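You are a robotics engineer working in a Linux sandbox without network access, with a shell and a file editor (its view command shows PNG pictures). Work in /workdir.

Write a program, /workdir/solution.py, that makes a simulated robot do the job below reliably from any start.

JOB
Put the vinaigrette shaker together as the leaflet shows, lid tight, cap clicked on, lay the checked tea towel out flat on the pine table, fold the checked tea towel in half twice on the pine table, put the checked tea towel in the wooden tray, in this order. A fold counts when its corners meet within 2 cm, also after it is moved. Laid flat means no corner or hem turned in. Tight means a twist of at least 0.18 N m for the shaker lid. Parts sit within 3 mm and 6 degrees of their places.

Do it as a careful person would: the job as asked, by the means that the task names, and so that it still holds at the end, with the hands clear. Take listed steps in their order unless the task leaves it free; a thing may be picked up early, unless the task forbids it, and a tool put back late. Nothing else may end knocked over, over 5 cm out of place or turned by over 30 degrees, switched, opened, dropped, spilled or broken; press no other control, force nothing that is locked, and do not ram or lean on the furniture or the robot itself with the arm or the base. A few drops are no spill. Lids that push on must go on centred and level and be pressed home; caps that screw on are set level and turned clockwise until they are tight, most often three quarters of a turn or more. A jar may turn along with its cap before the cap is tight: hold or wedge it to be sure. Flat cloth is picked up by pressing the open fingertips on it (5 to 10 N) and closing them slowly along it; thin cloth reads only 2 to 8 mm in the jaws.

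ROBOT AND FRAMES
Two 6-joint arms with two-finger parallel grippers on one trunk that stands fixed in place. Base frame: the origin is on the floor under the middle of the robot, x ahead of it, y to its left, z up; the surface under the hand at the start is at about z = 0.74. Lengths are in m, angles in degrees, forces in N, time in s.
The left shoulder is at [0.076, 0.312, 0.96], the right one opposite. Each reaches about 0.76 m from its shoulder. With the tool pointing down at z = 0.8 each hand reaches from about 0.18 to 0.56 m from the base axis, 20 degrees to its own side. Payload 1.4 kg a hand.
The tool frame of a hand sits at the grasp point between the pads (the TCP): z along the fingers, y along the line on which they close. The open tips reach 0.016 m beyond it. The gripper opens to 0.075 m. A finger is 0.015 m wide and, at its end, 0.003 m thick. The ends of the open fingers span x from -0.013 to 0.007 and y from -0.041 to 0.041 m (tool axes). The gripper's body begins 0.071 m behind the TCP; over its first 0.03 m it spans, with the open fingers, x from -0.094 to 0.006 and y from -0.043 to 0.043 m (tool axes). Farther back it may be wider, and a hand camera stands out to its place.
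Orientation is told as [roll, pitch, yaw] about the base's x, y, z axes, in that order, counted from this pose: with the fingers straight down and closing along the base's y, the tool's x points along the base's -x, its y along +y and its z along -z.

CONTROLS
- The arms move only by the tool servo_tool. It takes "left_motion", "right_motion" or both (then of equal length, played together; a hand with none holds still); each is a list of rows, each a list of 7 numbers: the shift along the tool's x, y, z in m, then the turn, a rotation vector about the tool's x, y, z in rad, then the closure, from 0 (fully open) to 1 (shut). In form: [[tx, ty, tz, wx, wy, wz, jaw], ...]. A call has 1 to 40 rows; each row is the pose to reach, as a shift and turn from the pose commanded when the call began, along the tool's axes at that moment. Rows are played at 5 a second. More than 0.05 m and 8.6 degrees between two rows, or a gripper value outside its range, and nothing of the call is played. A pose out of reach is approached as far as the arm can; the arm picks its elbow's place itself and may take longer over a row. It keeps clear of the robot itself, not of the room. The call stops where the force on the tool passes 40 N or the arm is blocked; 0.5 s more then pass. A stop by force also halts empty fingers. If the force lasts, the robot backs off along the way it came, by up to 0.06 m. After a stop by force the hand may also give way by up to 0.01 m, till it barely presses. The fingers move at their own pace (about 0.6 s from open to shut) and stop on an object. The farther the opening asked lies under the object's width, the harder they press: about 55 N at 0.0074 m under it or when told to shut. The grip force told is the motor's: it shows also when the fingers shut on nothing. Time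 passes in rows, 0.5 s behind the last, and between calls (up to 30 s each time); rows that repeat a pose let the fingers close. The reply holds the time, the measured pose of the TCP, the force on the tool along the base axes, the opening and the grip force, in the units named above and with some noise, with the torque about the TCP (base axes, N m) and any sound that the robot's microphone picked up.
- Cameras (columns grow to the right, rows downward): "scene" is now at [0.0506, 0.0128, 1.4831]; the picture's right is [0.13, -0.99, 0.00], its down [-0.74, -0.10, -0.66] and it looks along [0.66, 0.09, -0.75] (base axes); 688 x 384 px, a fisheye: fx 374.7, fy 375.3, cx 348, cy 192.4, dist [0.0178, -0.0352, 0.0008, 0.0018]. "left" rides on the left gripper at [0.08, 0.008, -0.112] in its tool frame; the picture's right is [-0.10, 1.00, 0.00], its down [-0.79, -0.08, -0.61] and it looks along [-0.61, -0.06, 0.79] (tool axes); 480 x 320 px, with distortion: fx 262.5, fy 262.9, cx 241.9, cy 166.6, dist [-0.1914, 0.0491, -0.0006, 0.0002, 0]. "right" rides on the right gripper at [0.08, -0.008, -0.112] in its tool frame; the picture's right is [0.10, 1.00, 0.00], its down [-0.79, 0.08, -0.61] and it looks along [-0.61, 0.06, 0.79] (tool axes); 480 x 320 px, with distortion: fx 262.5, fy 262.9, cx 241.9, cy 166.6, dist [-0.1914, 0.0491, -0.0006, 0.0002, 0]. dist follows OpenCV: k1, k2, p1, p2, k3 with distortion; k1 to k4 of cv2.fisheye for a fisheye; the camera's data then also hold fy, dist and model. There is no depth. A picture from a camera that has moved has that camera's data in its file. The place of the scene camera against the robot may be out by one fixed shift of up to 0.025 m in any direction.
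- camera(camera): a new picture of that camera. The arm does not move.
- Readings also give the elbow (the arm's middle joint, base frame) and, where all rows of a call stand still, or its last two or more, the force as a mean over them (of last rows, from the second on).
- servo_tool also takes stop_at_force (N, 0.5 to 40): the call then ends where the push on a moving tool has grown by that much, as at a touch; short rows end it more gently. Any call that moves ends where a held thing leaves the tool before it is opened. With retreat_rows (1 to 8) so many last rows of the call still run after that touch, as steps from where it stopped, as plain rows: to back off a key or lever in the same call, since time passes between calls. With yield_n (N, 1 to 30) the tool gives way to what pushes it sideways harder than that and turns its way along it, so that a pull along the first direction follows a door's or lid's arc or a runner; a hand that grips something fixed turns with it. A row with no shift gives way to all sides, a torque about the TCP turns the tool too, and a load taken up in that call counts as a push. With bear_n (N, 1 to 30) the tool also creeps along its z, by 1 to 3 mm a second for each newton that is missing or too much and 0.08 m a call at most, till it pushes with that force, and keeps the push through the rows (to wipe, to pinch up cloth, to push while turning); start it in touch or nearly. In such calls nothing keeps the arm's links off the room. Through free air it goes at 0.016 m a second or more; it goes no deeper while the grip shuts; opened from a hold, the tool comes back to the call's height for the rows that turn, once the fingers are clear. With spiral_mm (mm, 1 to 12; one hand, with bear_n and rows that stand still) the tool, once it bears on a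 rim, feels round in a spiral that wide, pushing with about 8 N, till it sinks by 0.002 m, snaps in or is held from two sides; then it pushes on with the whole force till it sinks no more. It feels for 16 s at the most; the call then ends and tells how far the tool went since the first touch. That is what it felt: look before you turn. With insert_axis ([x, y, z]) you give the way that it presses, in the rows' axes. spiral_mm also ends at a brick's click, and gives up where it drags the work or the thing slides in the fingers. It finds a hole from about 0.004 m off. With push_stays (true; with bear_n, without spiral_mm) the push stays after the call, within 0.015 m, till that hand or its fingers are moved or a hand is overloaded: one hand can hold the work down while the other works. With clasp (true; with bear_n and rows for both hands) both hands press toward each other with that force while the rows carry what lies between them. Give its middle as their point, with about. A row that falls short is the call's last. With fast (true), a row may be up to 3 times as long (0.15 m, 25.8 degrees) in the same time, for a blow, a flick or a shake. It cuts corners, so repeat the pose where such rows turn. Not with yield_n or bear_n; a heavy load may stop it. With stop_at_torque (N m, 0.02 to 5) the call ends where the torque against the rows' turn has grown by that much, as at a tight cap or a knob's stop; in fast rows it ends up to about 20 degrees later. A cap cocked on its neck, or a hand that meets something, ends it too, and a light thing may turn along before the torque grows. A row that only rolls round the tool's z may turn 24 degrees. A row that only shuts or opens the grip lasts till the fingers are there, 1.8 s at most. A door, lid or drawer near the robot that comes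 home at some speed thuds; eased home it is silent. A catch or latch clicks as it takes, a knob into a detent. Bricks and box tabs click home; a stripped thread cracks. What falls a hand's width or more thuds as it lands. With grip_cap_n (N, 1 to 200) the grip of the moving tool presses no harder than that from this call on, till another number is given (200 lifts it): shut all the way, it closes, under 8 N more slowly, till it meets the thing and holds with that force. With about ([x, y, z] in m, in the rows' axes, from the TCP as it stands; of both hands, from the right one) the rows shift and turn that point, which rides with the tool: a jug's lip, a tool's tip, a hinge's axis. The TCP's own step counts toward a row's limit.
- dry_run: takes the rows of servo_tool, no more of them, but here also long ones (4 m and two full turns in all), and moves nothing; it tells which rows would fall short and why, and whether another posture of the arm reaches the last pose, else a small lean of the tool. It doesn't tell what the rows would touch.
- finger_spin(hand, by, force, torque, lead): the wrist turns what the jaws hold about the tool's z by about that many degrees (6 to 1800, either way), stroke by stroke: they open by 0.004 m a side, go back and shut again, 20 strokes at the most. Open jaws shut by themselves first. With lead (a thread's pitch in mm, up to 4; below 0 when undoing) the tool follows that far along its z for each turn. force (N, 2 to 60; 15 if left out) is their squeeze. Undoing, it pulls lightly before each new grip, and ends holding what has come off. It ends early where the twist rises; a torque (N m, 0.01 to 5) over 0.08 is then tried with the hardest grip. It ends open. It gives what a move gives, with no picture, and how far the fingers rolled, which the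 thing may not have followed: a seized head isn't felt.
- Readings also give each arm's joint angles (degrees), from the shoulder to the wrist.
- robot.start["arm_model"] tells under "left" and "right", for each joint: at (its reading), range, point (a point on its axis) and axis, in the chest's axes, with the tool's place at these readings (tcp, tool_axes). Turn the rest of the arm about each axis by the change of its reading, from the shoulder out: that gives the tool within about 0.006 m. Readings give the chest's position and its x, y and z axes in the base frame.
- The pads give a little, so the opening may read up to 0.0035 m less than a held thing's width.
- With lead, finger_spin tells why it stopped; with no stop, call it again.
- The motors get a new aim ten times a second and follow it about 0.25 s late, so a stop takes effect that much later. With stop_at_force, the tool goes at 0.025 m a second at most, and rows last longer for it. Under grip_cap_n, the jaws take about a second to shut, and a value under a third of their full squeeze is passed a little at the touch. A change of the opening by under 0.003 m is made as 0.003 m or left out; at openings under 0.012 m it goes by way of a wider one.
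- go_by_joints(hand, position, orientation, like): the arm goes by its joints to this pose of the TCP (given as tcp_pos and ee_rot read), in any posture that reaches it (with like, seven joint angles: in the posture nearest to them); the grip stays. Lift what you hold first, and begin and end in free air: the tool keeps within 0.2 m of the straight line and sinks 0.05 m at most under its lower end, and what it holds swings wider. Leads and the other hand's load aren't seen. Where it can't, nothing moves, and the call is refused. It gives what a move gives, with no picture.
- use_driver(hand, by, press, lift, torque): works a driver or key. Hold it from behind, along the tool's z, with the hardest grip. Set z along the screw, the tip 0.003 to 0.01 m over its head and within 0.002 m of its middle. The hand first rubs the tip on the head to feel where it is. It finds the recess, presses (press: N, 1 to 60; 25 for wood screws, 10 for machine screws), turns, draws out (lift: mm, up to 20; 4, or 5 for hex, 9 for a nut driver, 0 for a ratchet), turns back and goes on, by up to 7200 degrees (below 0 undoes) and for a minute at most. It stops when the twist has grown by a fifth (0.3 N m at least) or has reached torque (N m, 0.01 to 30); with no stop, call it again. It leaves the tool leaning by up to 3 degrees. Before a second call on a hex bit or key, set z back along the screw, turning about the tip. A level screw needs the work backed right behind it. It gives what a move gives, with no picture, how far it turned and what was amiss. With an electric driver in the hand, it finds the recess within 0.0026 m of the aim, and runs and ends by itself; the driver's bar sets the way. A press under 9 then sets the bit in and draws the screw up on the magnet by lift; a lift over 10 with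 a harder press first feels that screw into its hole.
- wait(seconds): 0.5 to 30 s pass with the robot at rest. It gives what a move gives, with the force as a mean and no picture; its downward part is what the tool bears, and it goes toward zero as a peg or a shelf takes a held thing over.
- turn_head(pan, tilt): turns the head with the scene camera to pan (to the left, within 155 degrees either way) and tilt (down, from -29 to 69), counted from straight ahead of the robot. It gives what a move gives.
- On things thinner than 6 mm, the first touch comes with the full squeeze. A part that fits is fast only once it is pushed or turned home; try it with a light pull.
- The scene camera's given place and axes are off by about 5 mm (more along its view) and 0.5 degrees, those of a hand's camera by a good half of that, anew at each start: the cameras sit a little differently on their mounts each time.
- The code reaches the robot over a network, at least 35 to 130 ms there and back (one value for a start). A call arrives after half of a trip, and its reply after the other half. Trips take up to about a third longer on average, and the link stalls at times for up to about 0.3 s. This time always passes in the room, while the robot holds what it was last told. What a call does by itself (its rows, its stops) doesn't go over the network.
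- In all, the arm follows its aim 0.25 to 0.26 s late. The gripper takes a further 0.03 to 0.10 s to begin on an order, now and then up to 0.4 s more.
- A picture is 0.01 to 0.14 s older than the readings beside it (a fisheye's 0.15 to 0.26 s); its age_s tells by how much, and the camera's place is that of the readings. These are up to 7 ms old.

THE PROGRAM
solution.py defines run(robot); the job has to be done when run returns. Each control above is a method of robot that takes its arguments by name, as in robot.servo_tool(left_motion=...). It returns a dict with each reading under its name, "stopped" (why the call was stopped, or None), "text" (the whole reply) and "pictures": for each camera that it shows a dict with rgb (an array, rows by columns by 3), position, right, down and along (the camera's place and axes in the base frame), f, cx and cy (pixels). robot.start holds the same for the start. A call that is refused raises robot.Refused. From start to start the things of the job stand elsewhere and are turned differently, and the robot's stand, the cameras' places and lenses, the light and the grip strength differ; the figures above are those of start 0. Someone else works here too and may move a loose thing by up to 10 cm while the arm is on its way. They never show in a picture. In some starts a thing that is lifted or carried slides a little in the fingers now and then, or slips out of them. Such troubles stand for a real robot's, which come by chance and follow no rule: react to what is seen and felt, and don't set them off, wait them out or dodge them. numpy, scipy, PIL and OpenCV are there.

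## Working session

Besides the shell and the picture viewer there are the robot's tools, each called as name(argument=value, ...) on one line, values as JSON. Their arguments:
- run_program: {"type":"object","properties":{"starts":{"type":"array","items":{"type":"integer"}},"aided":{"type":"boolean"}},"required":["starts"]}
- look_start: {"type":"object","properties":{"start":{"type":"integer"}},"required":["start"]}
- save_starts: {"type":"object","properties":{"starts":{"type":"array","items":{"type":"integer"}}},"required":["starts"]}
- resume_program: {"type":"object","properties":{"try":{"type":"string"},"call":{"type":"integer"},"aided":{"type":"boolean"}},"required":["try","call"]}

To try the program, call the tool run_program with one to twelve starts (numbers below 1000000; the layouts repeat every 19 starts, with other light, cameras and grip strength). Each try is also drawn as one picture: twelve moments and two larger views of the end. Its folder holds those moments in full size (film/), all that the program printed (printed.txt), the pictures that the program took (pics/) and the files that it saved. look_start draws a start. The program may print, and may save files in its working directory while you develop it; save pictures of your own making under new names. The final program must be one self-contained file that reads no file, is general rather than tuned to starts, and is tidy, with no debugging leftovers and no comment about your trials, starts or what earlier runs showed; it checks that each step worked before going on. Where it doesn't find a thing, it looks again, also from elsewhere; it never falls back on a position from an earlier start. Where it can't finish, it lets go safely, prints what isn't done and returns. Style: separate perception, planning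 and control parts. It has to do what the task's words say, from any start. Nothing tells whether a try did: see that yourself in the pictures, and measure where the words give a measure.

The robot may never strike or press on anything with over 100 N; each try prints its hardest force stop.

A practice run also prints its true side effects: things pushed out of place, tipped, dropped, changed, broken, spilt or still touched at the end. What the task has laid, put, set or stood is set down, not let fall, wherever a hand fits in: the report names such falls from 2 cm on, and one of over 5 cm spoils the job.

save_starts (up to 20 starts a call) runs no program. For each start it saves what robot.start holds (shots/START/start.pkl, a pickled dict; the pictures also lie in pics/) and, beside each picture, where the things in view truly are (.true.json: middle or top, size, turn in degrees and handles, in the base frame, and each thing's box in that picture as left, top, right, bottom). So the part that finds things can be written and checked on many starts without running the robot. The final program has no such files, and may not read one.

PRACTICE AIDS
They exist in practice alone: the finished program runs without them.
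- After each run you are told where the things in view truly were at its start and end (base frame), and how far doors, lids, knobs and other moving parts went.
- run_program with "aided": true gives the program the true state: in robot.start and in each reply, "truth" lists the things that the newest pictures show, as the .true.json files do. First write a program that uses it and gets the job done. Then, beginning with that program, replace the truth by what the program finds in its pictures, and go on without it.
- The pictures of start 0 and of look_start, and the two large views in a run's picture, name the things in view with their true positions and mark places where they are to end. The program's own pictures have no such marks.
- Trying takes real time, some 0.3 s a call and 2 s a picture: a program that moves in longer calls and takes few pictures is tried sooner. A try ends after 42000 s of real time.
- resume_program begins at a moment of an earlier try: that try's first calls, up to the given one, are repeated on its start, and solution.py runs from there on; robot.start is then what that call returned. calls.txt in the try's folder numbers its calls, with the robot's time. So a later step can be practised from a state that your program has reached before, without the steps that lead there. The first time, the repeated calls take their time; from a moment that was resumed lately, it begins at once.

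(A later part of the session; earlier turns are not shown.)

```bash
cd /workdir/dev; for s in 115 116 120 121 126 130 132; do echo == $s; grep -A2000 'checkpoint done' ../runs/105_start$s/trace.txt | grep -E 'TROUBLE|laid [0-9]|shown|hem |flat\?|pinched|trailed' | cut -c1-170 | sed 's/np.True_/T/g; s/array//g; s/\[ *0\.[0-9].*top.*$//' ; done
```

```text
== 115
[228] pinched [('right', 0.0019, 30, 8, 'holds c3 at [20.  5. 11.]')]
[232] trailed (([ 0.451, -0.073,  0.74 ]), 105, {})
[241] pinched [('left', 0.003, -116, 33, 'holds c1 at [-10.  13. -13.]')]
[255] shown 1 [(124, False, 415, {2: [-9, 13, 1]}), (93, T, 285, {0: [-2, -1, 2]}), (20, False, 482, {})]
[261] laid 0 open 0.51 top 0.781 [ 0.338 -0.113  0.742] [0.536 0.168 0.75 ] [0.33  0.05  0.741] [ 0.529 -0.279  0.741]
[271] pinched [('right', 0.0022, -2, 1, 'holds c0 at [-15.   1.   3.]')]
[275] trailed (([ 0.398, -0.107,  0.74 ]), 94, {2: [3, 3, 1]})
[283] pinched [('left', 0.0026, -68, 26, 'holds c2 at [-7. 26. 16.]')]
[302] shown 1 []
[319] pinched [('left', 0.0015, -25, 8, 'holds c1 at [-24.   9.   6.]')]
[321] TROUBLE the left hand has no hold on the towel
[332] laid 1 open 0.23 top 0.791 [ 0.441 -0.177  0.78 ] [ 0.542 -0.159  0.763] [ 0.541 -0.094  0.744] [ 0.346 -0.049  0.751]
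[344] pinched [('right', 0.0026, -13, 14, 'holds c1 at [-29.  23.   6.]')]
[348] trailed (([ 0.296, -0.169,  0.74 ]), 68, {0: [3, 9, 25]})
[359] pinched [('left', 0.0026, -69, 26, 'holds c0 at [-11.  43.   5.]')]
[373] shown 1 [(86, T, 299, {1: [-1, -2, 5]})]
[379] laid 2 open 0.46 top 0.778 [0.566 0.208 0.76 ] [ 0.281 -0.105  0.745] [ 0.504 -0.281  0.741] [ 0.404 -0.011  0.751]
[392] pinched [('right', 0.0019, -7, 9, 'holds c1 at [-8.  2. -3.]')]
[396] trailed (([ 0.445, -0.104,  0.74 ]), 96, {3: [0, -3, 10]})
[406] pinched [('left', 0.0022, -90, 39, 'holds c3 at [ 3. 15. -5.]')]
[424] shown 1 [(109, T, 298, {2: [-8, 2, 5]})]
[432] shown -1 [(101, T, 307, {2: [1, -3, 8]}), (89, False, 451, {0: [-2, -2, 6]})]
[438] laid 3 open 0.49 top 0.797 [0.504 0.048 0.753] [ 0.252 -0.171  0.755] [ 0.451 -0.126  0.747] [0.304 0.262 0.752]
[455] pinched [('right', 0.0015, 4, 33, 'holds c0 at [ 5. -1.  2.]')]
[459] trailed (([0.414, 0.022, 0.74 ]), 67, {2: [1, 9, 12]})
[471] pinched [('left', 0.0048, -106, 2, 'holds c2 at [ 2. 23. 12.]')]
[485] shown 1 [(23, False, 482, {}), (86, False, 453, {1: [-7, -3, 18]})]
[493] shown -1 [(93, False, 509, {})]
[499] laid 4 open 0.37 top 0.796 [ 0.246 -0.353  0.767] [0.434 0.043 0.741] [0.304 0.241 0.757] [ 0.348 -0.082  0.754]
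== 116
[211] pinched [('right', 0.0088, -16, 41, 'holds c3 at [-6. 30. -7.]')]
[215] trailed (([ 0.262, -0.141,  0.74 ]), 74, {})
[225] pinched [('left', 0.0032, -73, 17, 'holds c2 at [ 63.  47. -18.]')]
[238] shown 1 [(95, T, 308, {1: [14, 10, 1]})]
[244] laid 0 open 0.16 top 0.824 [ 0.465 -0.124  0.741] [ 0.314 -0.036  0.741] [ 0.35  -0.122  0.741] [ 0.614 -0.011  0.741]
[254] pinched [('right', 0.0024, 1, 0, 'holds c1 at [ -9.  12. -17.]')]
[258] trailed (([ 0.389, -0.094,  0.74 ]), 73, {2: [-39, -28, 1]})
[268] pinched [('left', 0.0018, -115, 24, 'holds c2 at [-43. -21. -15.]')]
[286] shown 1 [(103, T, 304, {}), (81, T, 430, {})]
[295] shown -1 [(114, T, 304, {}), (114, False, 437, {}), (92, False, 490, {})]
[301] laid 1 open 0.35 top 0.801 [ 0.236 -0.292  0.757] [0.413 0.102 0.741] [0.263 0.291 0.759] [ 0.418 -0.062  0.741]
[314] pinched [('right', 0.001, 145, 1, 'holds c3 at [32. -5. -7.]')]
[319] trailed (([ 0.377, -0.034,  0.74 ]), 77, {3: [43, -38, 4]})
[331] pinched [('left', 0.0073, -59, 8, 'holds c3 at [ 36. -13.   3.]')]
[341] shown 1 [(71, False, 443, {}), (85, T, 274, {})]
[350] shown -1 [(93, T, 267, {3: [-22, 18, 4]})]
[356] laid 2 open 0.36 top 0.801 [ 0.265 -0.296  0.763] [0.415 0.103 0.741] [0.263 0.291 0.759] [ 0.42  -0.072  0.744]
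[369] pinched [('right', 0.0028, 127, 3, 'holds c3 at [-16.  24.  -6.]')]
[373] trailed (([ 0.397, -0.045,  0.74 ]), 89, {2: [10, -2, 1]})
[383] pinched [('left', 0.0098, -105, 7, 'holds c2 at [10.  4. -0.]')]
[398] shown 1 [(42, False, 455, {1: [20, -19, 7]}), (102, False, 430, {1: [-1, 0, 7]}), (121, False, 291, {3: [1, -8, 19]})]
[406] shown -1 [(95, False, 436, {1: [2, 5, 1]}), (100, False, 507, {})]
[412] laid 3 open 0.39 top 0.803 [ 0.261 -0.308  0.75 ] [0.448 0.082 0.742] [0.291 0.267 0.752] [ 0.391 -0.1    0.741]
[423] pinched [('right', 0.0018, -24, 8, 'holds c1 at [-10.   5.  25.]')]
[427] trailed (([ 0.409, -0.13 ,  0.74 ]), 180, {3: [7, -13, 1]})
[430] trailed (([ 0.418, -0.122,  0.74 ]), 180, {3: [10, -15, 1]})
[433] trailed (([ 0.412, -0.118,  0.74 ]), 180, {3: [11, -13, 1]})
[444] pinched [('left', 0.0053, -78, 25, 'holds c3 at [-0. 29.  1.]')]
[459] shown 1 [(60, False, 420, {}), (90, T, 305, {2: [3, -4, 11]})]
[465] laid 4 open 0.47 top 0.801 [0.389 0.072 0.801] [ 0.555 -0.234  0.763] [ 0.338 -0.05   0.751] [0.529 0.273 0.747]
== 120
[225] pinched [('right', 0.0032, -33, 7, 'holds c3 at [ 7. 17. -2.]')]
[229] trailed (([ 0.379, -0.136,  0.74 ]), 86, {1: [2, 2, 2]})
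[249] pinched [('left', 0.0019, -115, 31, 'holds c1 at [ 6. 20. -8.]')]
[265] shown 1 [(112, T, 366, {2: [-3, 7, 8]}), (94, T, 249, {0: [-1, 3, 1]})]
[271] laid 0 open 0.44 top 0.791 [ 0.344 -0.199  0.741] [0.531 0.123 0.741] [ 0.359 -0.036  0.747] [ 0.548 -0.379  0.741]
[285] pinched [('right', 0.0027, 7, 1, 'holds c0 at [-19.  -2.   4.]')]
[289] trailed (([ 0.507, -0.099,  0.74 ]), 100, {2: [-42, 7, 6]})
[297] pinched [('left', 0.0038, -90, 40, 'holds c2 at [-0. 28. -6.]')]
[311] shown 1 [(105, T, 451, {1: [-6, 3, 10]}), (92, T, 304, {3: [2, 2, 6]})]
[327] pinched [('left', 0.0021, -24, 2, 'holds c1 at [-20.   6.   8.]')]
[348] laid 1 open 0.78 top 0.803 [ 0.213 -0.309  0.746] [0.27  0.157 0.744] [0.456 0.144 0.741] [ 0.56  -0.296  0.741]
[348] flat? 74 [360, 462] 55 [1, 1, 0, 1] 1 239 sides [469, 186, 452, 347] diag [514, 538] open 0.78 top 0.803
[348] hem -1 482 475 84 [(86, {1: [3, -2, 4]}), (82, {0: [0, 4, 6]})]
[363] pinched [('left', 0.0021, -59, 39, 'holds c1 at [-4. 12. -4.]'), ('right', 0.0023, 43, 32, 'holds c0 at [ -9. -16.   6.]')]
[383] laid 2 open 0.77 top 0.794 [ 0.243 -0.307  0.746] [0.262 0.166 0.741] [0.561 0.174 0.741] [ 0.529 -0.319  0.741]
[383] flat? 70 [298, 502] 22 [0, 1, 1, 0, 0] -4 259 sides [473, 299, 494, 286] diag [577, 554] open 0.77 top 0.794
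[383] hem 1 500 496 87 [(95, {2: [2, 3, 1]}), (93, {3: [-1, 5, 1]})]
[399] pinched [('left', 0.0021, 38, 7, 'holds c2 at [22. 21.  6.]'), ('right', 0.0, -49, 16, 'holds c3 at [ 30. -11. -10.]')]
[411] pinched [('right', 0.0027, -39, 15, 'holds c3 at [ 18. -22.  10.]')]
[432] laid 3 open 0.9 top 0.793 [ 0.234 -0.327  0.748] [0.254 0.14  0.741] [0.587 0.147 0.759] [ 0.565 -0.329  0.741]
[432] flat? 82 [364, 490] 29 [0, 1, 0, 0, 1, 0, 0, 0] -1 239 sides [467, 334, 477, 331] diag [591, 563] open 0.9 top 0.793
[442] pinched [('right', 0.0023, 46, 24, 'holds c0 at [-13. -14.   4.]')]
[446] trailed (([ 0.458, -0.13 ,  0.74 ]), 114, {2: [-4, 7, 1]})
[459] pinched [('left', 0.0044, -87, 41, 'holds c2 at [-19.  34.   8.]')]
[472] shown 1 [(92, T, 311, {3: [3, 3, 7]})]
[480] shown -1 [(93, T, 255, {3: [-11, 6, 1]})]
[486] laid 4 open 0.4 top 0.795 [ 0.246 -0.319  0.744] [0.324 0.124 0.741] [0.249 0.219 0.749] [ 0.446 -0.172  0.741]
== 121
[205] pinched [('right', 0.0071, -17, 8, 'holds c3 at [ 4. 43. -5.]')]
[209] trailed (([ 0.377, -0.088,  0.74 ]), 81, {1: [-2, -3, 4]})
[218] pinched [('left', 0.0021, -127, 7, 'holds c1 at [ 9. 10. 15.]')]
[232] shown 1 [(99, T, 357, {2: [2, 2, 1]}), (81, T, 304, {0: [7, -2, 2]})]
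[238] laid 0 open 0.52 top 0.784 [ 0.286 -0.105  0.742] [0.538 0.183 0.741] [0.375 0.017 0.741] [ 0.516 -0.351  0.76 ]
[247] pinched [('right', 0.0028, -7, 9, 'holds c0 at [-5.  2.  8.]')]
[251] trailed (([ 0.421, -0.055,  0.74 ]), 98, {2: [2, -1, 4]})
[263] pinched [('left', 0.0023, -93, 16, 'holds c2 at [ 1. 11.  9.]')]
[279] shown 1 [(72, T, 459, {1: [7, -5, 2]}), (101, T, 300, {3: [4, 1, 5]})]
[287] shown -1 [(114, False, 273, {3: [-9, 8, 1]}), (83, T, 438, {1: [-5, -6, 1]})]
[301] pinched [('left', 0.0016, 11, 0, 'holds c1 at [21.  4.  8.]')]
[325] laid 1 open 0.44 top 0.798 [ 0.554 -0.266  0.754] [0.582 0.217 0.745] [0.318 0.253 0.754] [0.518 0.052 0.742]
[339] pinched [('right', 0.0012, 92, 42, 'holds c2 at [ 7. -4. -6.]')]
[343] trailed (([0.382, 0.07 , 0.74 ]), 75, {0: [-34, -8, 43]})
[352] pinched [('left', 0.0046, -113, 1, 'holds c0 at [ 6. 27. 26.]')]
[360] shown 1 [(103, False, 436, {3: [2, -4, 12]}), (101, T, 270, {1: [0, 2, 1]})]
[367] shown -1 [(104, T, 265, {1: [-2, -2, 11]}), (85, T, 407, {3: [-5, -2, 7]})]
[373] laid 2 open 0.4 top 0.789 [0.349 0.252 0.759] [ 0.412 -0.123  0.751] [ 0.219 -0.319  0.789] [0.402 0.053 0.747]
[384] pinched [('right', 0.0009, 3, 41, 'holds c3 at [ 7.  2. -9.]')]
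[386] TROUBLE the right hand has no hold on the towel
[392] laid 3 open 0.15 top 0.824 [0.478 0.044 0.751] [0.292 0.028 0.741] [0.481 0.053 0.751] [0.385 0.033 0.771]
[401] pinched [('right', 0.0023, -62, 8, 'holds c0 at [16. 11.  6.]')]
[405] trailed (([ 0.376, -0.063,  0.74 ]), 66, {0: [0, -8, 20]})
[417] pinched [('left', 0.0039, -166, 0, 'holds c0 at [ 8.  3. 14.]')]
[429] shown 1 [(104, T, 299, {1: [0, 2, 1]}), (120, False, 211, {})]
[435] laid 4 open 0.5 top 0.799 [0.588 0.215 0.741] [ 0.303 -0.114  0.741] [ 0.518 -0.325  0.741] [0.476 0.032 0.741]
== 126
[284] pinched [('right', 0.0022, -19, 42, 'holds c3 at [  1.  36. -15.]')]
[288] trailed (([ 0.348, -0.154,  0.74 ]), 180, {1: [-16, -32, 1]})
[291] trailed (([ 0.331, -0.13 ,  0.74 ]), 180, {1: [-21, -26, 1]})
[294] trailed (([ 0.35 , -0.127,  0.74 ]), 180, {1: [-50, -24, 1]})
[303] pinched [('left', 0.0025, -98, 26, 'holds c1 at [-14.   9. -20.]')]
[315] shown 1 [(84, T, 288, {0: [6, -1, 1]})]
[321] laid 0 open 0.57 top 0.778 [ 0.286 -0.197  0.741] [0.492 0.206 0.753] [0.477 0.086 0.741] [ 0.559 -0.296  0.743]
[328] pinched [('right', 0.0022, 24, 8, 'holds c0 at [-14.  -5.   8.]')]
[332] trailed (([ 0.488, -0.017,  0.74 ]), 80, {2: [-8, 4, 1]})
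[341] pinched [('left', 0.0022, -111, 42, 'holds c2 at [ 5. 37. 10.]')]
[354] shown 1 [(103, False, 441, {1: [9, 6, 10]}), (105, T, 303, {3: [3, -3, 6]})]
[362] shown -1 [(98, T, 297, {3: [1, 0, 1]}), (103, T, 432, {1: [-11, 5, 1]})]
[368] laid 1 open 0.39 top 0.787 [ 0.288 -0.353  0.787] [0.411 0.043 0.741] [0.299 0.248 0.755] [ 0.462 -0.138  0.741]
[385] pinched [('right', 0.009, 131, 5, 'holds c3 at [15. -5. 11.]')]
[389] trailed (([ 0.388, -0.026,  0.74 ]), 180, {1: [-37, -6, 10]})
[392] trailed (([ 0.393, -0.04 ,  0.74 ]), 180, {})
[395] trailed (([ 0.394, -0.048,  0.74 ]), 180, {})
[407] pinched [('left', 0.0029, -97, 17, 'holds c1 at [-46.  20.  -4.]')]
[418] shown 1 [(86, T, 295, {0: [3, 0, 6]})]
[427] shown -1 [(96, T, 261, {0: [1, 2, 9]})]
[433] laid 2 open 0.42 top 0.772 [ 0.444 -0.161  0.749] [0.249 0.194 0.748] [0.365 0.083 0.741] [ 0.286 -0.343  0.754]
[445] pinched [('right', 0.0022, 121, 5, 'holds c0 at [ 9. -6. 12.]')]
[449] trailed (([ 0.364, -0.11 ,  0.74 ]), 180, {2: [3, 7, 1]})
[452] trailed (([ 0.325, -0.091,  0.74 ]), 72, {})
[464] pinched [('left', 0.0025, -53, 9, 'holds c2 at [56.  5. -7.]')]
[476] shown 1 [(98, T, 273, {3: [11, 10, 1]})]
[484] shown -1 [(75, T, 292, {3: [-11, 9, 14]})]
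[490] laid 3 open 0.39 top 0.78 [ 0.333 -0.34   0.78 ] [0.368 0.084 0.747] [0.269 0.211 0.748] [ 0.491 -0.156  0.754]
[503] pinched [('right', 0.0025, 125, 1, 'holds c3 at [23. -1. -2.]')]
[507] trailed (([ 0.393, -0.22 ,  0.74 ]), 91, {})
[517] pinched [('left', 0.0025, -73, 42, 'holds c2 at [ 99. -11. -12.]')]
[530] shown 1 []
[538] shown -1 []
[544] laid 4 open 0.46 top 0.786 [ 0.384 -0.217  0.741] [0.34  0.177 0.771] [0.277 0.154 0.741] [ 0.261 -0.318  0.746]
== 130
[261] pinched [('right', 0.0034, -19, 41, 'holds c3 at [17. -0.  1.]')]
[265] trailed (([ 0.444, -0.136,  0.74 ]), 85, {1: [4, 1, 1]})
[277] pinched [('left', 0.0021, -71, 42, 'holds c1 at [-2. 17.  0.]')]
[291] shown 1 [(96, T, 372, {2: [-2, 2, 1]}), (88, T, 279, {0: [0, 0, 1]})]
[297] laid 0 open 0.52 top 0.774 [ 0.309 -0.253  0.741] [0.565 0.15  0.756] [ 0.325 -0.088  0.741] [ 0.56  -0.408  0.741]
[314] pinched [('right', 0.0023, 10, 4, 'holds c0 at [-12.  -6.  14.]')]
[318] trailed (([ 0.418, -0.182,  0.74 ]), 100, {2: [1, 5, 1]})
[331] pinched [('left', 0.0021, -53, 40, 'holds c2 at [-13.  17.  13.]')]
[349] shown 1 [(95, T, 288, {3: [3, -1, 5]}), (93, T, 446, {1: [-1, 2, 1]})]
[366] pinched [('left', 0.0021, -26, 17, 'holds c1 at [-18.   5.  -3.]')]
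[387] laid 1 open 0.93 top 0.758 [ 0.224 -0.366  0.751] [0.247 0.118 0.749] [0.587 0.116 0.741] [ 0.546 -0.374  0.741]
[387] flat? 107 [352, 500] 17 [0, 1, 1, 1] -2 242 sides [485, 340, 492, 322] diag [603, 576] open 0.93 top 0.758
[387] hem 1 501 486 86 [(86, {2: [0, 8, 1]}), (84, {3: [-12, 4, 1]})]
[400] pinched [('left', 0.0018, 46, 41, 'holds c2 at [21. 21.  7.]'), ('right', 0.0, -49, 6, 'holds c3 at [  2. -23.   1.]')]
[417] pinched [('right', 0.0021, -47, 34, 'holds c3 at [  6. -16.  10.]')]
[437] laid 2 open 0.92 top 0.757 [ 0.272 -0.411  0.749] [0.24  0.082 0.753] [0.59  0.104 0.742] [ 0.576 -0.379  0.744]
[437] flat? 99 [338, 500] 23 [1, 0, 0, 1] 3 248 sides [494, 351, 483, 306] diag [605, 571] open 0.92 top 0.757
[437] hem -1 501 489 93 [(108, {1: [-8, 5, 13]}), (83, {0: [-1, 0, 9]})]
[453] pinched [('left', 0.0, -49, 17, 'holds c1 at [-32.   5.  -8.]'), ('right', 0.0023, 54, 8, 'holds c0 at [ -8. -17.  17.]')]
[474] pinched [('left', 0.0, -39, 17, 'holds c1 at [-20.  24.   3.]')]
[487] pinched [('left', 0.0026, -68, 2, 'holds c1 at [-21.  27.  -1.]')]
[507] laid 3 open 0.92 top 0.756 [ 0.231 -0.36   0.75 ] [0.231 0.119 0.748] [0.576 0.124 0.742] [ 0.551 -0.366  0.741]
[507] flat? 96 [339, 500] 14 [0, 0, 0, 0] 0 241 sides [479, 345, 491, 320] diag [594, 581] open 0.92 top 0.756
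[516] pinched [('right', 0.0026, 37, 41, 'holds c2 at [14. 15.  5.]')]
[520] trailed (([ 0.343, -0.114,  0.74 ]), 93, {0: [-25, -6, 5]})
[530] pinched [('left', 0.0029, -111, 17, 'holds c0 at [-15.   2.  -6.]')]
[544] shown 1 [(84, T, 279, {1: [2, -2, 2]}), (132, False, 428, {3: [-4, -3, 1]})]
[550] laid 4 open 0.4 top 0.771 [0.528 0.08  0.742] [ 0.385 -0.211  0.742] [ 0.519 -0.447  0.742] [ 0.366 -0.047  0.741]
== 132
[740] pinched [('right', 0.0017, 43, 8, 'holds c3 at [  5.  -2. -10.]')]
[744] trailed (([ 0.43 , -0.036,  0.74 ]), 95, {1: [-28, -47, 5]})
[754] pinched [('left', 0.0025, -75, 15, 'holds c1 at [-10. -28.   1.]')]
[765] shown 1 [(94, T, 290, {0: [-3, 0, 3]}), (90, T, 469, {2: [0, 0, 1]})]
[771] laid 0 open 0.42 top 0.777 [ 0.343 -0.25   0.743] [0.515 0.077 0.741] [ 0.393 -0.022  0.741] [ 0.525 -0.439  0.741]
[781] pinched [('right', 0.0028, -19, 1, 'holds c2 at [-17.   6.  -2.]')]
[785] trailed (([ 0.402, -0.118,  0.74 ]), 87, {0: [2, -3, 1]})
[802] pinched [('left', 0.002, -82, 33, 'holds c0 at [-0. 10.  7.]')]
[819] shown 1 [(109, T, 448, {3: [-5, -7, 15]})]
[826] shown -1 [(85, T, 318, {1: [-4, -2, 7]}), (106, False, 463, {3: [-7, -5, 1]})]
[832] laid 1 open 0.44 top 0.79 [0.277 0.088 0.763] [ 0.465 -0.256  0.747] [ 0.272 -0.489  0.787] [ 0.444 -0.088  0.741]
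[843] pinched [('right', 0.0017, 0, 5, 'holds c1 at [11.  0.  4.]')]
[847] trailed (([ 0.398, -0.115,  0.74 ]), 104, {3: [-8, 1, 19]})
[857] pinched [('left', 0.002, -118, 42, 'holds c3 at [  9.  31. -14.]')]
[873] shown 1 [(110, T, 460, {0: [0, -8, 19]}), (92, T, 297, {2: [-4, -6, 5]})]
[890] pinched [('left', 0.0022, -16, 8, 'holds c0 at [-12.  19.  10.]')]
[911] laid 2 open 0.96 top 0.76 [0.211 0.1   0.76 ] [ 0.229 -0.38   0.741] [ 0.581 -0.365  0.745] [0.545 0.123 0.742]
[911] flat? 112 [362, 501] 25 [1, 0, 1, 0, 0] 2 222 sides [481, 352, 489, 335] diag [594, 594] open 0.96 top 0.76
[920] pinched [('right', 0.0017, 49, 32, 'holds c1 at [ -8. -10.  -8.]')]
[924] trailed (([ 0.511, -0.056,  0.74 ]), 101, {3: [-9, -2, 1]})
[934] pinched [('left', 0.0014, -76, 41, 'holds c3 at [-2.  5.  8.]')]
[947] shown 1 [(111, T, 470, {0: [-1, -8, 19]}), (93, T, 308, {2: [-3, -6, 1]})]
[963] pinched [('left', 0.0034, -17, 17, 'holds c0 at [-6.  2. 18.]')]
[985] laid 3 open 0.97 top 0.759 [0.216 0.081 0.759] [ 0.249 -0.404  0.741] [ 0.59  -0.379  0.741] [0.53  0.107 0.741]
[985] flat? 112 [363, 501] 29 [1, 1, 1, 0, 1] 4 228 sides [486, 342, 490, 316] diag [593, 583] open 0.97 top 0.759
[985] hem 1 496 492 96 [(98, {3: [-13, -7, 1]}), (94, {2: [-6, -4, 1]})]
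[1006] pinched [('left', 0.002, 54, 24, 'holds c3 at [-23. -23.  -2.]'), ('right', 0.002, -38, 17, 'holds c2 at [ 6. -9. -1.]')]
[1026] laid 4 open 0.96 top 0.764 [0.245 0.078 0.76 ] [ 0.239 -0.408  0.741] [ 0.588 -0.401  0.747] [0.544 0.067 0.741]
[1026] flat? 108 [361, 501] 27 [1, 0, 1, 0, 0] 0 234 sides [486, 349, 470, 300] diag [589, 564] open 0.96 top 0.764
```

```bash
cd /workdir/dev; python3 w2.py 105 laid 6 0.55
```

```text
52
```

View /workdir/view/a.png

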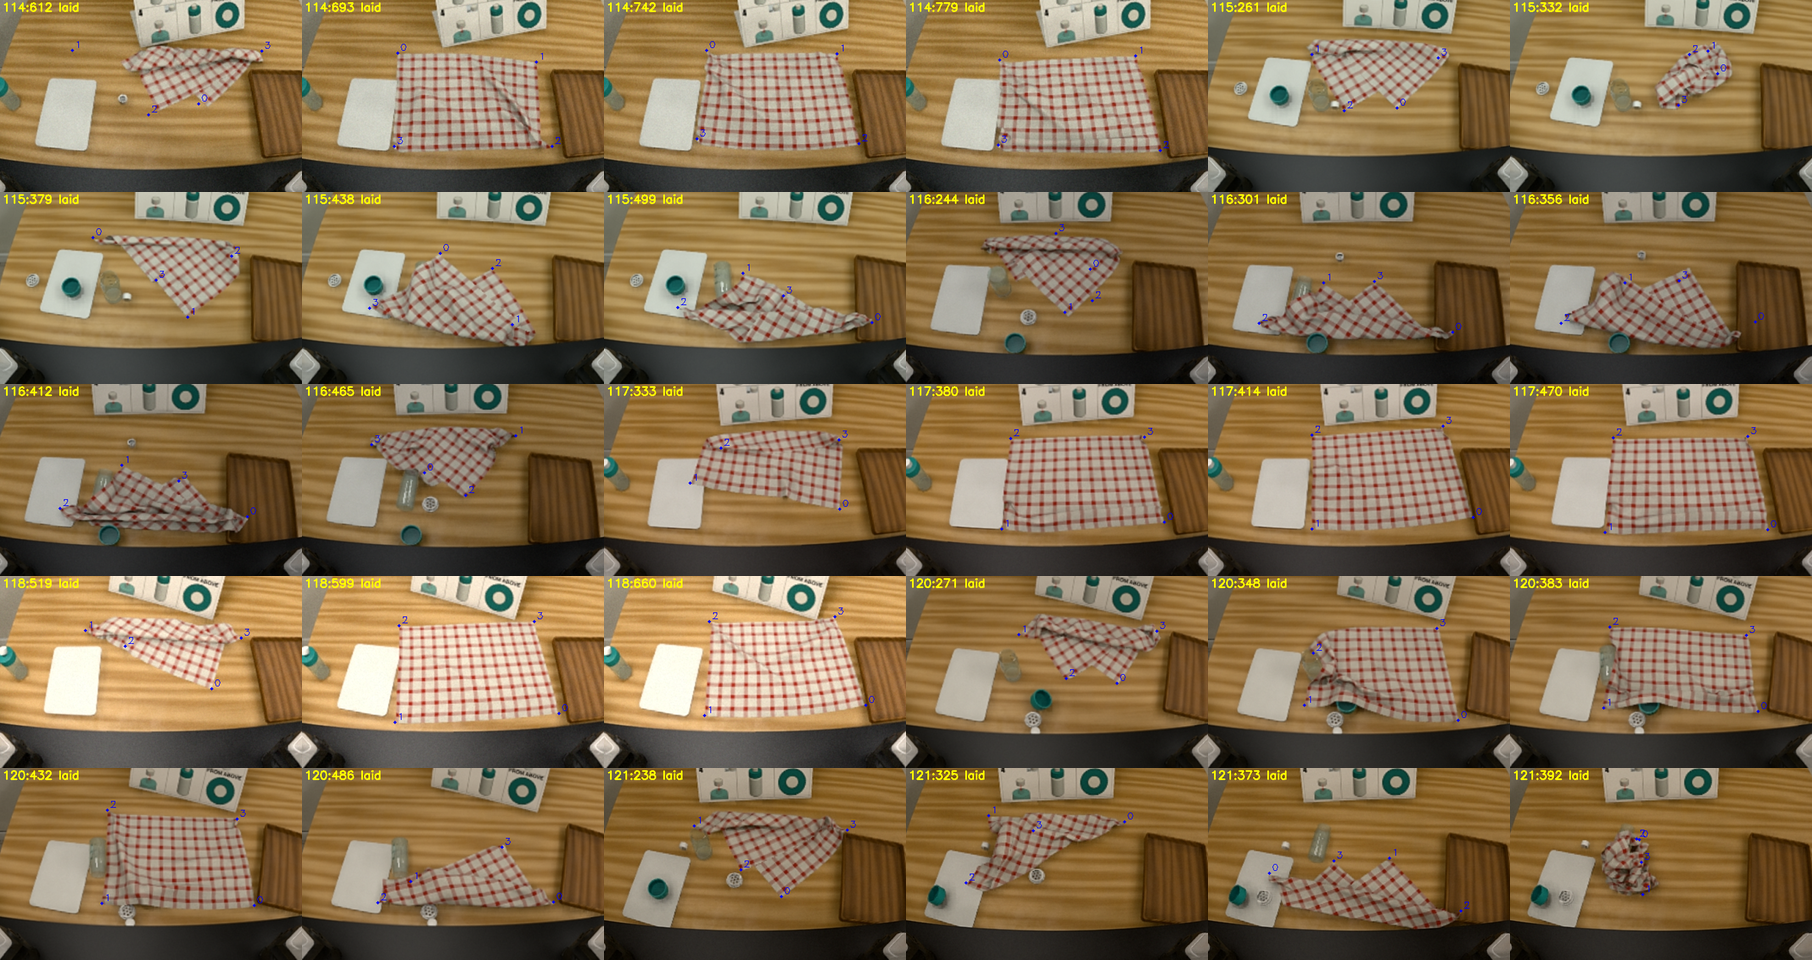

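```bash
cd /workdir/dev; for s in 114 117 118 123 128; do echo == $s; grep -A2000 'checkpoint done' ../runs/105_start$s/trace.txt | grep -E 'TROUBLE|laid [0-9]|flat\?' | cut -c1-130 | sed 's/\[ *0\.[0-9].*$//'; grep -A2000 'checkpoint flat' ../runs/105_start$s/trace.txt | grep -vE ' carry | aim |checkpoint' | cut -c1-230 | sed 's/np.True_/T/g; s/array//g' ; done
```

```text
== 114
[612] laid 0 open 0.37 top 0.844 
[693] laid 1 open 0.89 top 0.763 
[693] flat? 81 [360, 477] 31 [0, 1, 1, 1] 0 238 sides [496, 312, 470, 337] diag [603, 560] open 0.89 top 0.763
[742] laid 2 open 0.93 top 0.762 
[742] flat? 102 [361, 500] 19 [1, 0, 0, 1] 1 236 sides [474, 339, 492, 322] diag [600, 570] open 0.93 top 0.762
[779] laid 3 open 0.9 top 0.76 
[779] flat? 92 [363, 494] 10 [1, 0, 0, 0] 3 230 sides [486, 351, 488, 301] diag [608, 561] open 0.9 top 0.76
[781] ridge left [-4, -5, 0] -3
[782] settle [(4.3)]
[783] settle [(5.0)]
[784] settle [(3.5)]
[785] settle [(3.2)]
[786] settle [(2.8)]
[789] pressed [([0, 2, 2], (9.4))]
[790] level [[-18, -1]]
[791] down [[549, 181, 2], [572, -303, 2], [222, -328, 1], [246, 155, 8]] [([0, 2, -2], {})]
[794] pinched [('left', 0.0023, 4, 30, 'holds c3 at [ -7. 214.  -3.]')]
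[794] gathered [([0, 2, 2], [-7, 10, 6])] [[-4, -2], [-23, -6], [-27, 38], [-20, -17]]
[797] ridge right [-5, -2, 0] -2
[798] settle [(1.3)]
[800] pressed [([0, -1, 6], (11.1))]
[801] level [[-22, 0]]
[802] down [[545, 179, 2], [549, -310, 1], [195, -289, 1], [224, 140, 8]] [([-1, -1, 2], {})]
[805] pinched [('right', 0.0096, 3, 23, 'holds c1 at [  21. -222.  -12.]')]
[805] gathered [([-1, -1, 6], [3, 0, 6])] [[10, -16], [13, 25], [13, -7], [0, -1]]
[810] hanging [[546, -199, 16], [532, -230, 30], [189, -155, 22], [214, -156, 9]] [([-17, 9, 0], {}), ([16, -1, 7], {})]
[810] uv [[33, -8], [0, 0], [14, 351], [18, 326]] z [16, 30, 22, 9] max 360
[817] fold1 [367, 251] uv [[11, -10], [0, 0], [-352, -1], [-330, -10]] z [8, 10, 8, 8] max 363
[819] ridge right [-4, 5, 0] 4
[820] ridge left [0, -3, 0] -3
[821] settle [(4.1), (9.2)]
[822] settle [(3.3), (14.9)]
[823] settle [(0.9), (1.6)]
[825] pressed [([0, 3, 9], (8.9)), ([0, -1, 1], (7.3))]
[827] level [[29, 20, 0], [-43, -12, -9]]
[829] down [[544, -185, 8], [536, -173, 10], [194, -94, 7], [212, -108, 9]] [([0, 3, 5], {}), ([0, -1, -4], {})]
[830]    > stopped in row 7 (left hand): the held thing left the tool; the commanded pose is now the measured one
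[834] pinched [('right', 0.003, 77, 32, 'holds c1 at [137. -33. -24.]'), ('left', 0.003, -103, 8, 'holds c3 at [-171. -182.   -0.]')]
[834] gathered [([0, 3, 9], [25, 9, 20]), ([0, -1, 0], [-1, 5, 10])] [[-14, 12], [-14, 14], [35, -8], [29, -2]]
[839] hanging [[251, -116, 13], [252, -105, 28], [228, -84, 20], [237, -94, 24]] [([7, 12, 2], {}), ([3, -1, 0], {})]
[839] uv [[5, -10], [0, 0], [-32, 3], [-19, 0]] z [13, 28, 20, 24] max 40
[846] fold2 [189, 257] uv [[-1, -13], [20, 2], [0, 0], [14, -3]] z [1, 1, 19, 7] max 27
[849] settle [(7.0)]
[850] settle [(8.3)]
[851] settle [(3.4)]
[852] pressed [([-1, 2, 11], (5.0))]
[852] level [[14]]
[853] slid [3.48 2.06 5.92]
[859] turned [188, 259] uv [[0, -14], [20, 2], [0, 0], [15, -4]] z [1, 1, 19, 8] max 27
[862] settle [(1.2)]
[863] settle [(0.6)]
[865] pressed [([-1, 1, 8], (9.4))]
[869] level [[-25, -17, -18, -15, 2]]
[872] pinched [('right', 0.0026, 6, 2, 'holds c1 at [-126.  120.  -16.]')]
[874] in [[224, -371, 9], [239, -386, 6], [235, -395, 23], [235, -385, 16]] []
[879] stowed uv [[-24, -7], [-8, 6], [0, 0], [-10, 2]] z [9, 6, 23, 15] max 28
== 117
[333] laid 0 open 0.66 top 0.777 
[380] laid 1 open 0.91 top 0.76 
[380] flat? 90 [342, 502] 13 [0, 1, 1, 1] 1 236 sides [490, 321, 472, 308] diag [581, 568] open 0.91 top 0.76
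[414] laid 2 open 0.97 top 0.765 
[414] flat? 112 [363, 501] 18 [1, 1, 0, 1] 4 238 sides [494, 336, 469, 340] diag [606, 569] open 0.97 top 0.765
[470] laid 3 open 0.94 top 0.764 
[470] flat? 107 [364, 503] 14 [1, 1, 1, 0] 1 230 sides [487, 334, 473, 331] diag [596, 571] open 0.94 top 0.764
[472] ridge left [-6, -4, 0] -5
[473] settle [(10.2)]
[474] settle [(5.5)]
[475] settle [(2.4)]
[476] settle [(3.5)]
[477] settle [(3.2)]
[479] pressed [([4, 1, 2], (7.0))]
[480] level [[-17, -1]]
[481] down [[219, -318, 1], [225, 168, 1], [559, 171, 2], [550, -301, 24]] [([3, 1, -3], {})]
[484] pinched [('left', 0.0024, 2, 30, 'holds c0 at [ -48. -210.   -8.]')]
[484] gathered [([3, 1, 1], [-7, 5, 6])] [[-31, 35], [-20, -19], [-7, -1], [-21, 0]]
[487] ridge right [-12, -3, 0] -1
[488] settle [(5.1)]
[489] settle [(4.9)]
[490] settle [(3.2)]
[491] settle [(5.0)]
[492] settle [(6.1)]
[495] pressed [([-2, 1, 3], (8.2))]
[497] level [[-35, -19, 0]]
[498] down [[171, -263, 1], [206, 162, 2], [551, 169, 2], [512, -301, 24]] [([-2, 1, -1], {})]
[501] pinched [('right', 0.0024, 1, 18, 'holds c3 at [  -8. -211.   16.]')]
[501] gathered [([-2, 1, 3], [2, 4, 2])] [[12, -5], [12, 4], [21, -27], [13, 21]]
[506] hanging [[181, -153, 43], [208, -153, 31], [549, -197, 37], [513, -237, 30]] [([1, 5, 17], {}), ([19, -2, 1], {})]
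[506] uv [[0, 0], [5, -27], [21, -370], [-25, -342]] z [43, 31, 37, 30] max 371
[513] fold1 [377, 252] uv [[-335, -13], [-280, 25], [37, 5], [0, 0]] z [1, 1, 7, 27] max 372
[515] ridge right [-4, 0, 0] 0
[516] ridge left [2, 0, 0] -11
[517] settle [(2.9), (2.9)]
[518] settle [(2.3), (6.1)]
[519] settle [(4.4), (4.6)]
[520] settle [(1.2), (3.4)]
[521] settle [(1.5), (2.6)]
[524] pressed [([-1, 2, 6], (10.2)), ([-2, 1, -1], (8.5))]
[526] level [[25, 21, 7], [-13, 1, 3]]
[528] down [[208, -94, 1], [270, -70, 1], [573, -166, 7], [536, -162, 26]] [([-1, 2, 2], {}), ([-3, 2, -4], {})]
[532] pinched [('right', 0.0037, 76, 29, 'holds c1 at [-93.  53. -10.]'), ('left', 0.0082, -104, 8, 'holds c1 at [-145. -144.   -2.]')]
[532] gathered [([-1, 2, 6], [3, 6, 2]), ([-3, 2, 0], [1, -1, 3])] [[20, -5], [16, -1], [-17, 8], [-22, 5]]
[537] hanging [[206, -102, 22], [237, -109, 42], [243, -102, 3], [251, -113, 50]] [([4, 2, -10], {}), ([2, 2, 3], {})]
[537] uv [[-43, -17], [-14, -5], [-13, 4], [0, 0]] z [22, 42, 3, 50] max 54
[544] fold2 [196, 252] uv [[0, 0], [19, -6], [-8, 25], [60, 0]] z [1, 1, 1, 1] max 72
[547] settle [(2.7)]
[548] pressed [([-4, 1, 8], (4.4))]
[548] level [[-11]]
[549] slid [2.88 1.97 3.1 ]
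[555] turned [196, 255] uv [[0, 0], [18, -6], [-9, 24], [60, 0]] z [1, 1, 1, 1] max 73
[558] settle [(8.2)]
[559] settle [(0.6)]
[561] pressed [([-1, 1, 5], (8.7))]
[565] level [[-18, -24, -20, -14, 3]]
[568] pinched [('right', 0.0075, 7, 1, 'holds c3 at [-133.   85.  -10.]')]
[570] in [[221, -368, 13], [223, -363, 12], [257, -365, 40], [223, -378, 6]] []
[575] stowed uv [[-3, -36], [-6, -33], [0, 0], [8, -35]] z [13, 12, 40, 6] max 50
== 118
[519] laid 0 open 0.46 top 0.773 
[599] laid 1 open 0.98 top 0.749 
[599] flat? 111 [359, 501] 12 [1, 1, 1, 1] 3 223 sides [495, 349, 490, 351] diag [612, 596] open 0.98 top 0.749
[660] laid 2 open 0.94 top 0.758 
[660] flat? 102 [361, 499] 16 [1, 0, 0, 1] 3 236 sides [496, 342, 463, 351] diag [601, 582] open 0.94 top 0.758
[662] ridge left [-3, -6, 0] 0
[663] settle [(11.4)]
[664] settle [(9.7)]
[665] settle [(1.4)]
[666] settle [(4.4)]
[667] settle [(8.2)]
[670] pressed [([2, 3, 2], (8.4))]
[673] level [[-16, -15, 21, 8]]
[674] down [[255, -345, 5], [234, 150, 4], [577, 163, 4], [604, -299, 2]] [([1, 4, -3], {})]
[677] pinched [('left', 0.002, 3, 28, 'holds c0 at [ -16. -227.   -4.]')]
[677] gathered [([1, 4, 1], [2, 0, 4])] [[-23, 21], [-12, -16], [-7, 2], [-16, -21]]
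[680] ridge right [-3, -4, 0] 0
[681] settle [(13.3)]
[682] settle [(4.1)]
[683] settle [(3.6)]
[684] settle [(3.5)]
[685] settle [(3.6)]
[688] pressed [([-2, 1, 1], (9.3))]
[689] level [[-24, -4]]
[690] down [[218, -309, 6], [222, 140, 4], [569, 164, 4], [572, -318, 2]] [([-2, 1, -3], {})]
[693] pinched [('right', 0.0026, 2, 21, 'holds c3 at [  25. -213.   -8.]')]
[693] gathered [([-2, 1, 1], [4, -4, 6])] [[18, -7], [8, 0], [17, -25], [17, 24]]
[698] hanging [[201, -178, 3], [214, -158, 1], [557, -234, 24], [546, -253, 27]] [([-3, 3, -1], {}), ([11, -14, 5], {})]
[698] uv [[14, 353], [36, 343], [21, -8], [0, 0]] z [3, 1, 24, 27] max 361
[705] fold1 [361, 249] uv [[-359, -8], [-353, 1], [0, 0], [-4, -9]] z [5, 1, 6, 5] max 359
[707] ridge right [-3, 0, 0] 1
[708] ridge left [-2, -2, 0] -12
[709] settle [(6.4), (2.2)]
[710] settle [(4.1), (1.9)]
[711] settle [(0.8), (3.1)]
[712] settle [(1.1), (1.0)]
[715] pressed [([-2, 1, 5], (10.4)), ([-2, 1, 0], (9.6))]
[717] level [[27, 15, 11], [14, 9, 8]]
[719] down [[201, -105, 5], [208, -97, 1], [557, -152, 6], [552, -160, 5]] [([-2, 1, 1], {}), ([-2, 1, -4], {})]
[723] pinched [('right', 0.0032, 81, 29, 'holds c1 at [-141.   18.  -20.]'), ('left', 0.0024, -99, 9, 'holds c1 at [-185. -171.   -9.]')]
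[723] gathered [([-2, 1, 5], [0, 8, 13]), ([-2, 1, 0], [9, -4, 8])] [[28, 1], [25, 2], [-16, 6], [-23, 5]]
[728] hanging [[222, -103, 33], [237, -101, 35], [257, -107, 4], [245, -116, 29]] [([0, 4, -6], {}), ([3, 0, 6], {})]
[728] uv [[-11, -10], [0, 0], [20, 7], [15, -8]] z [33, 35, 4, 29] max 46
[735] fold2 [205, 249] uv [[0, 0], [1, 14], [-3, 23], [8, 2]] z [8, 3, 1, 1] max 24
[738] settle [(11.5)]
[739] settle [(6.3)]
[740] settle [(2.8)]
[741] pressed [([-4, -1, 7], (4.2))]
[744] level [[22, 21, 19, 9]]
[745] slid [2.56 1.19 2.67]
[751] turned [203, 251] uv [[0, 0], [1, 15], [-4, 23], [9, 3]] z [8, 3, 1, 1] max 24
[754] settle [(11.3)]
[755] settle [(6.4)]
[756] settle [(3.9)]
[757] settle [(3.3)]
[760] pressed [([-4, 1, 3], (10.3))]
[763] level [[-22, -13, -14, 0]]
[766] pinched [('right', 0.0075, 9, 3, 'holds c1 at [-137.  121.  -13.]')]
[768] in [[218, -383, 21], [232, -375, 11], [241, -356, 31], [222, -374, 6]] []
[773] stowed uv [[25, -28], [17, -12], [0, 0], [15, -21]] z [18, 11, 31, 6] max 40
== 123
[369] laid 0 open 0.39 top 0.783 
[451] laid 1 open 0.98 top 0.754 
[451] flat? 114 [364, 502] 7 [1, 1, 1, 1] -4 234 sides [485, 350, 495, 353] diag [612, 594] open 0.98 top 0.754
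[453] ridge left [-2, -4, 0] -2
[454] settle [(2.6)]
[455] settle [(3.2)]
[456] settle [(1.5)]
[459] pressed [([1, 1, 2], (8.3))]
[459] level [[-9]]
[460] down [[219, -214, 3], [253, 270, 8], [603, 263, 1], [572, -231, 1]] [([1, 1, -2], {})]
[461]    > stopped in row 7 (left hand): the held thing left the tool; the commanded pose is now the measured one
[464] pinched [('left', 0.0023, -3, 28, 'holds c0 at [ -32. -215.  -27.]')]
[464] gathered [([1, 1, 2], [-6, -9, 26])] [[-10, 18], [-16, -23], [-17, -4], [-10, 1]]
[467] ridge right [-9, 2, 0] -2
[468] settle [(16.9)]
[469] settle [(4.1)]
[470] settle [(2.5)]
[471] settle [(3.9)]
[472] settle [(4.1)]
[475] pressed [([-5, 0, 0], (10.0))]
[476] level [[-25, 9]]
[477] down [[200, -188, 2], [237, 249, 1], [585, 258, 1], [553, -225, 1]] [([-4, 0, -4], {})]
[480] pinched [('right', 0.0023, -4, 37, 'holds c3 at [  12. -218.  -18.]')]
[480] gathered [([-4, 0, 0], [8, 5, 14])] [[28, -4], [6, 4], [11, -12], [28, 31]]
[485] hanging [[191, -197, 20], [197, -154, 17], [540, -212, 17], [535, -254, 33]] [([-6, 4, 4], {}), ([6, -8, 5], {})]
[485] uv [[-4, 349], [40, 350], [42, 2], [0, 0]] z [20, 17, 17, 33] max 353
[492] fold1 [363, 251] uv [[0, 0], [1, 7], [357, 8], [356, 5]] z [5, 1, 1, 2] max 357
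[494] ridge right [-4, 4, 0] 0
[495] ridge left [0, -5, 0] -7
[496] settle [(2.7), (5.6)]
[497] settle [(1.8), (3.3)]
[498] settle [(2.0), (0.9)]
[499] settle [(2.2), (1.1)]
[500] settle [(3.6), (1.4)]
[503] pressed [([-6, 0, 4], (11.3)), ([-1, 1, 0], (8.0))]
[507] level [[29, 13, 3, 1, -2], [-29, -11, -13, 13, 6]]
[509] down [[202, -116, 4], [204, -109, 1], [556, -165, 1], [553, -168, 2]] [([-6, -1, 0], {}), ([-1, 1, -4], {})]
[513] pinched [('right', 0.0032, 81, 29, 'holds c0 at [-138.    8.  -20.]'), ('left', 0.0029, -100, 9, 'holds c2 at [ 116. -230.   -3.]')]
[513] gathered [([-6, -1, 4], [3, 6, 15]), ([-1, 1, 0], [3, 1, 3])] [[31, 0], [22, 7], [-23, 8], [-23, 9]]
[518] hanging [[229, -19, 33], [238, 1, 10], [250, -9, 9], [246, -17, 23]] [([4, 3, -2], {}), ([-4, -1, 2], {})]
[518] uv [[0, 0], [-4, 22], [11, 20], [13, 11]] z [33, 10, 9, 23] max 33
[525] fold2 [196, 258] uv [[0, 0], [-23, 26], [-21, 32], [1, 22]] z [6, 4, 2, 2] max 38
[528] settle [(2.0)]
[529] pressed [([-2, 0, 7], (4.3))]
[530] level [[27, 11]]
[531] slid [3.19 1.94 3.65]
[537] turned [198, 262] uv [[22, -27], [0, 0], [3, 6], [24, -4]] z [3, 4, 2, 2] max 38
[540] settle [(1.6)]
[543] pressed [([-1, 2, 2], (8.9))]
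[546] level [[-19, -19, -13, -2]]
[549] pinched [('right', 0.0029, 36, 3, 'holds c3 at [-171.   48.  -21.]')]
[551] in [[185, -296, 10], [214, -271, 17], [218, -270, 9], [211, -284, 6]] []
[556] stowed uv [[4, -37], [0, 0], [2, 5], [8, -9]] z [10, 16, 9, 6] max 42
== 128
[297] laid 0 open 0.53 top 0.778 
[388] laid 1 open 0.69 top 0.766 
[439] laid 2 open 0.31 top 0.779 
[528] laid 3 open 0.95 top 0.754 
[528] flat? 115 [359, 493] 12 [1, 1, 0, 0] 3 225 sides [484, 339, 496, 340] diag [600, 592] open 0.95 top 0.754
[530] ridge left [-1, -6, 0] 0
[531] settle [(12.3)]
[532] settle [(3.5)]
[533] settle [(1.2)]
[535]    > left hand out of reach, approached as far as the arm can: row 2 (row 2: the arm would meet the robot's body; short by 0.009 m and 1.0 degrees)
[536]    > left hand out of reach, approached as far as the arm can: row 1 (row 1: the arm would meet the robot's body; short by 0.023 m and 5.0 degrees)
[536] play(tracks, **options)
           ~~~~~~~~~^^^^^^^^^^^^^^^^^^^
  File "solution.py", line 1957, in play
    if self._servo(list(batch), motions, options):
       ~~~~~~~~~~~^^^^^^^^^^^^^^^^^^^^^^^^^^^^^^^
  File "solution.py", line 1975, in _servo
    raise Trouble("the arm fell short of its way")
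<run_path>.Trouble: the arm fell short of its way
```

```bash
cd /workdir/dev; python3 w2.py 105 fold1,fold2,turned,stowed 4 0.85
```

```text
16
```

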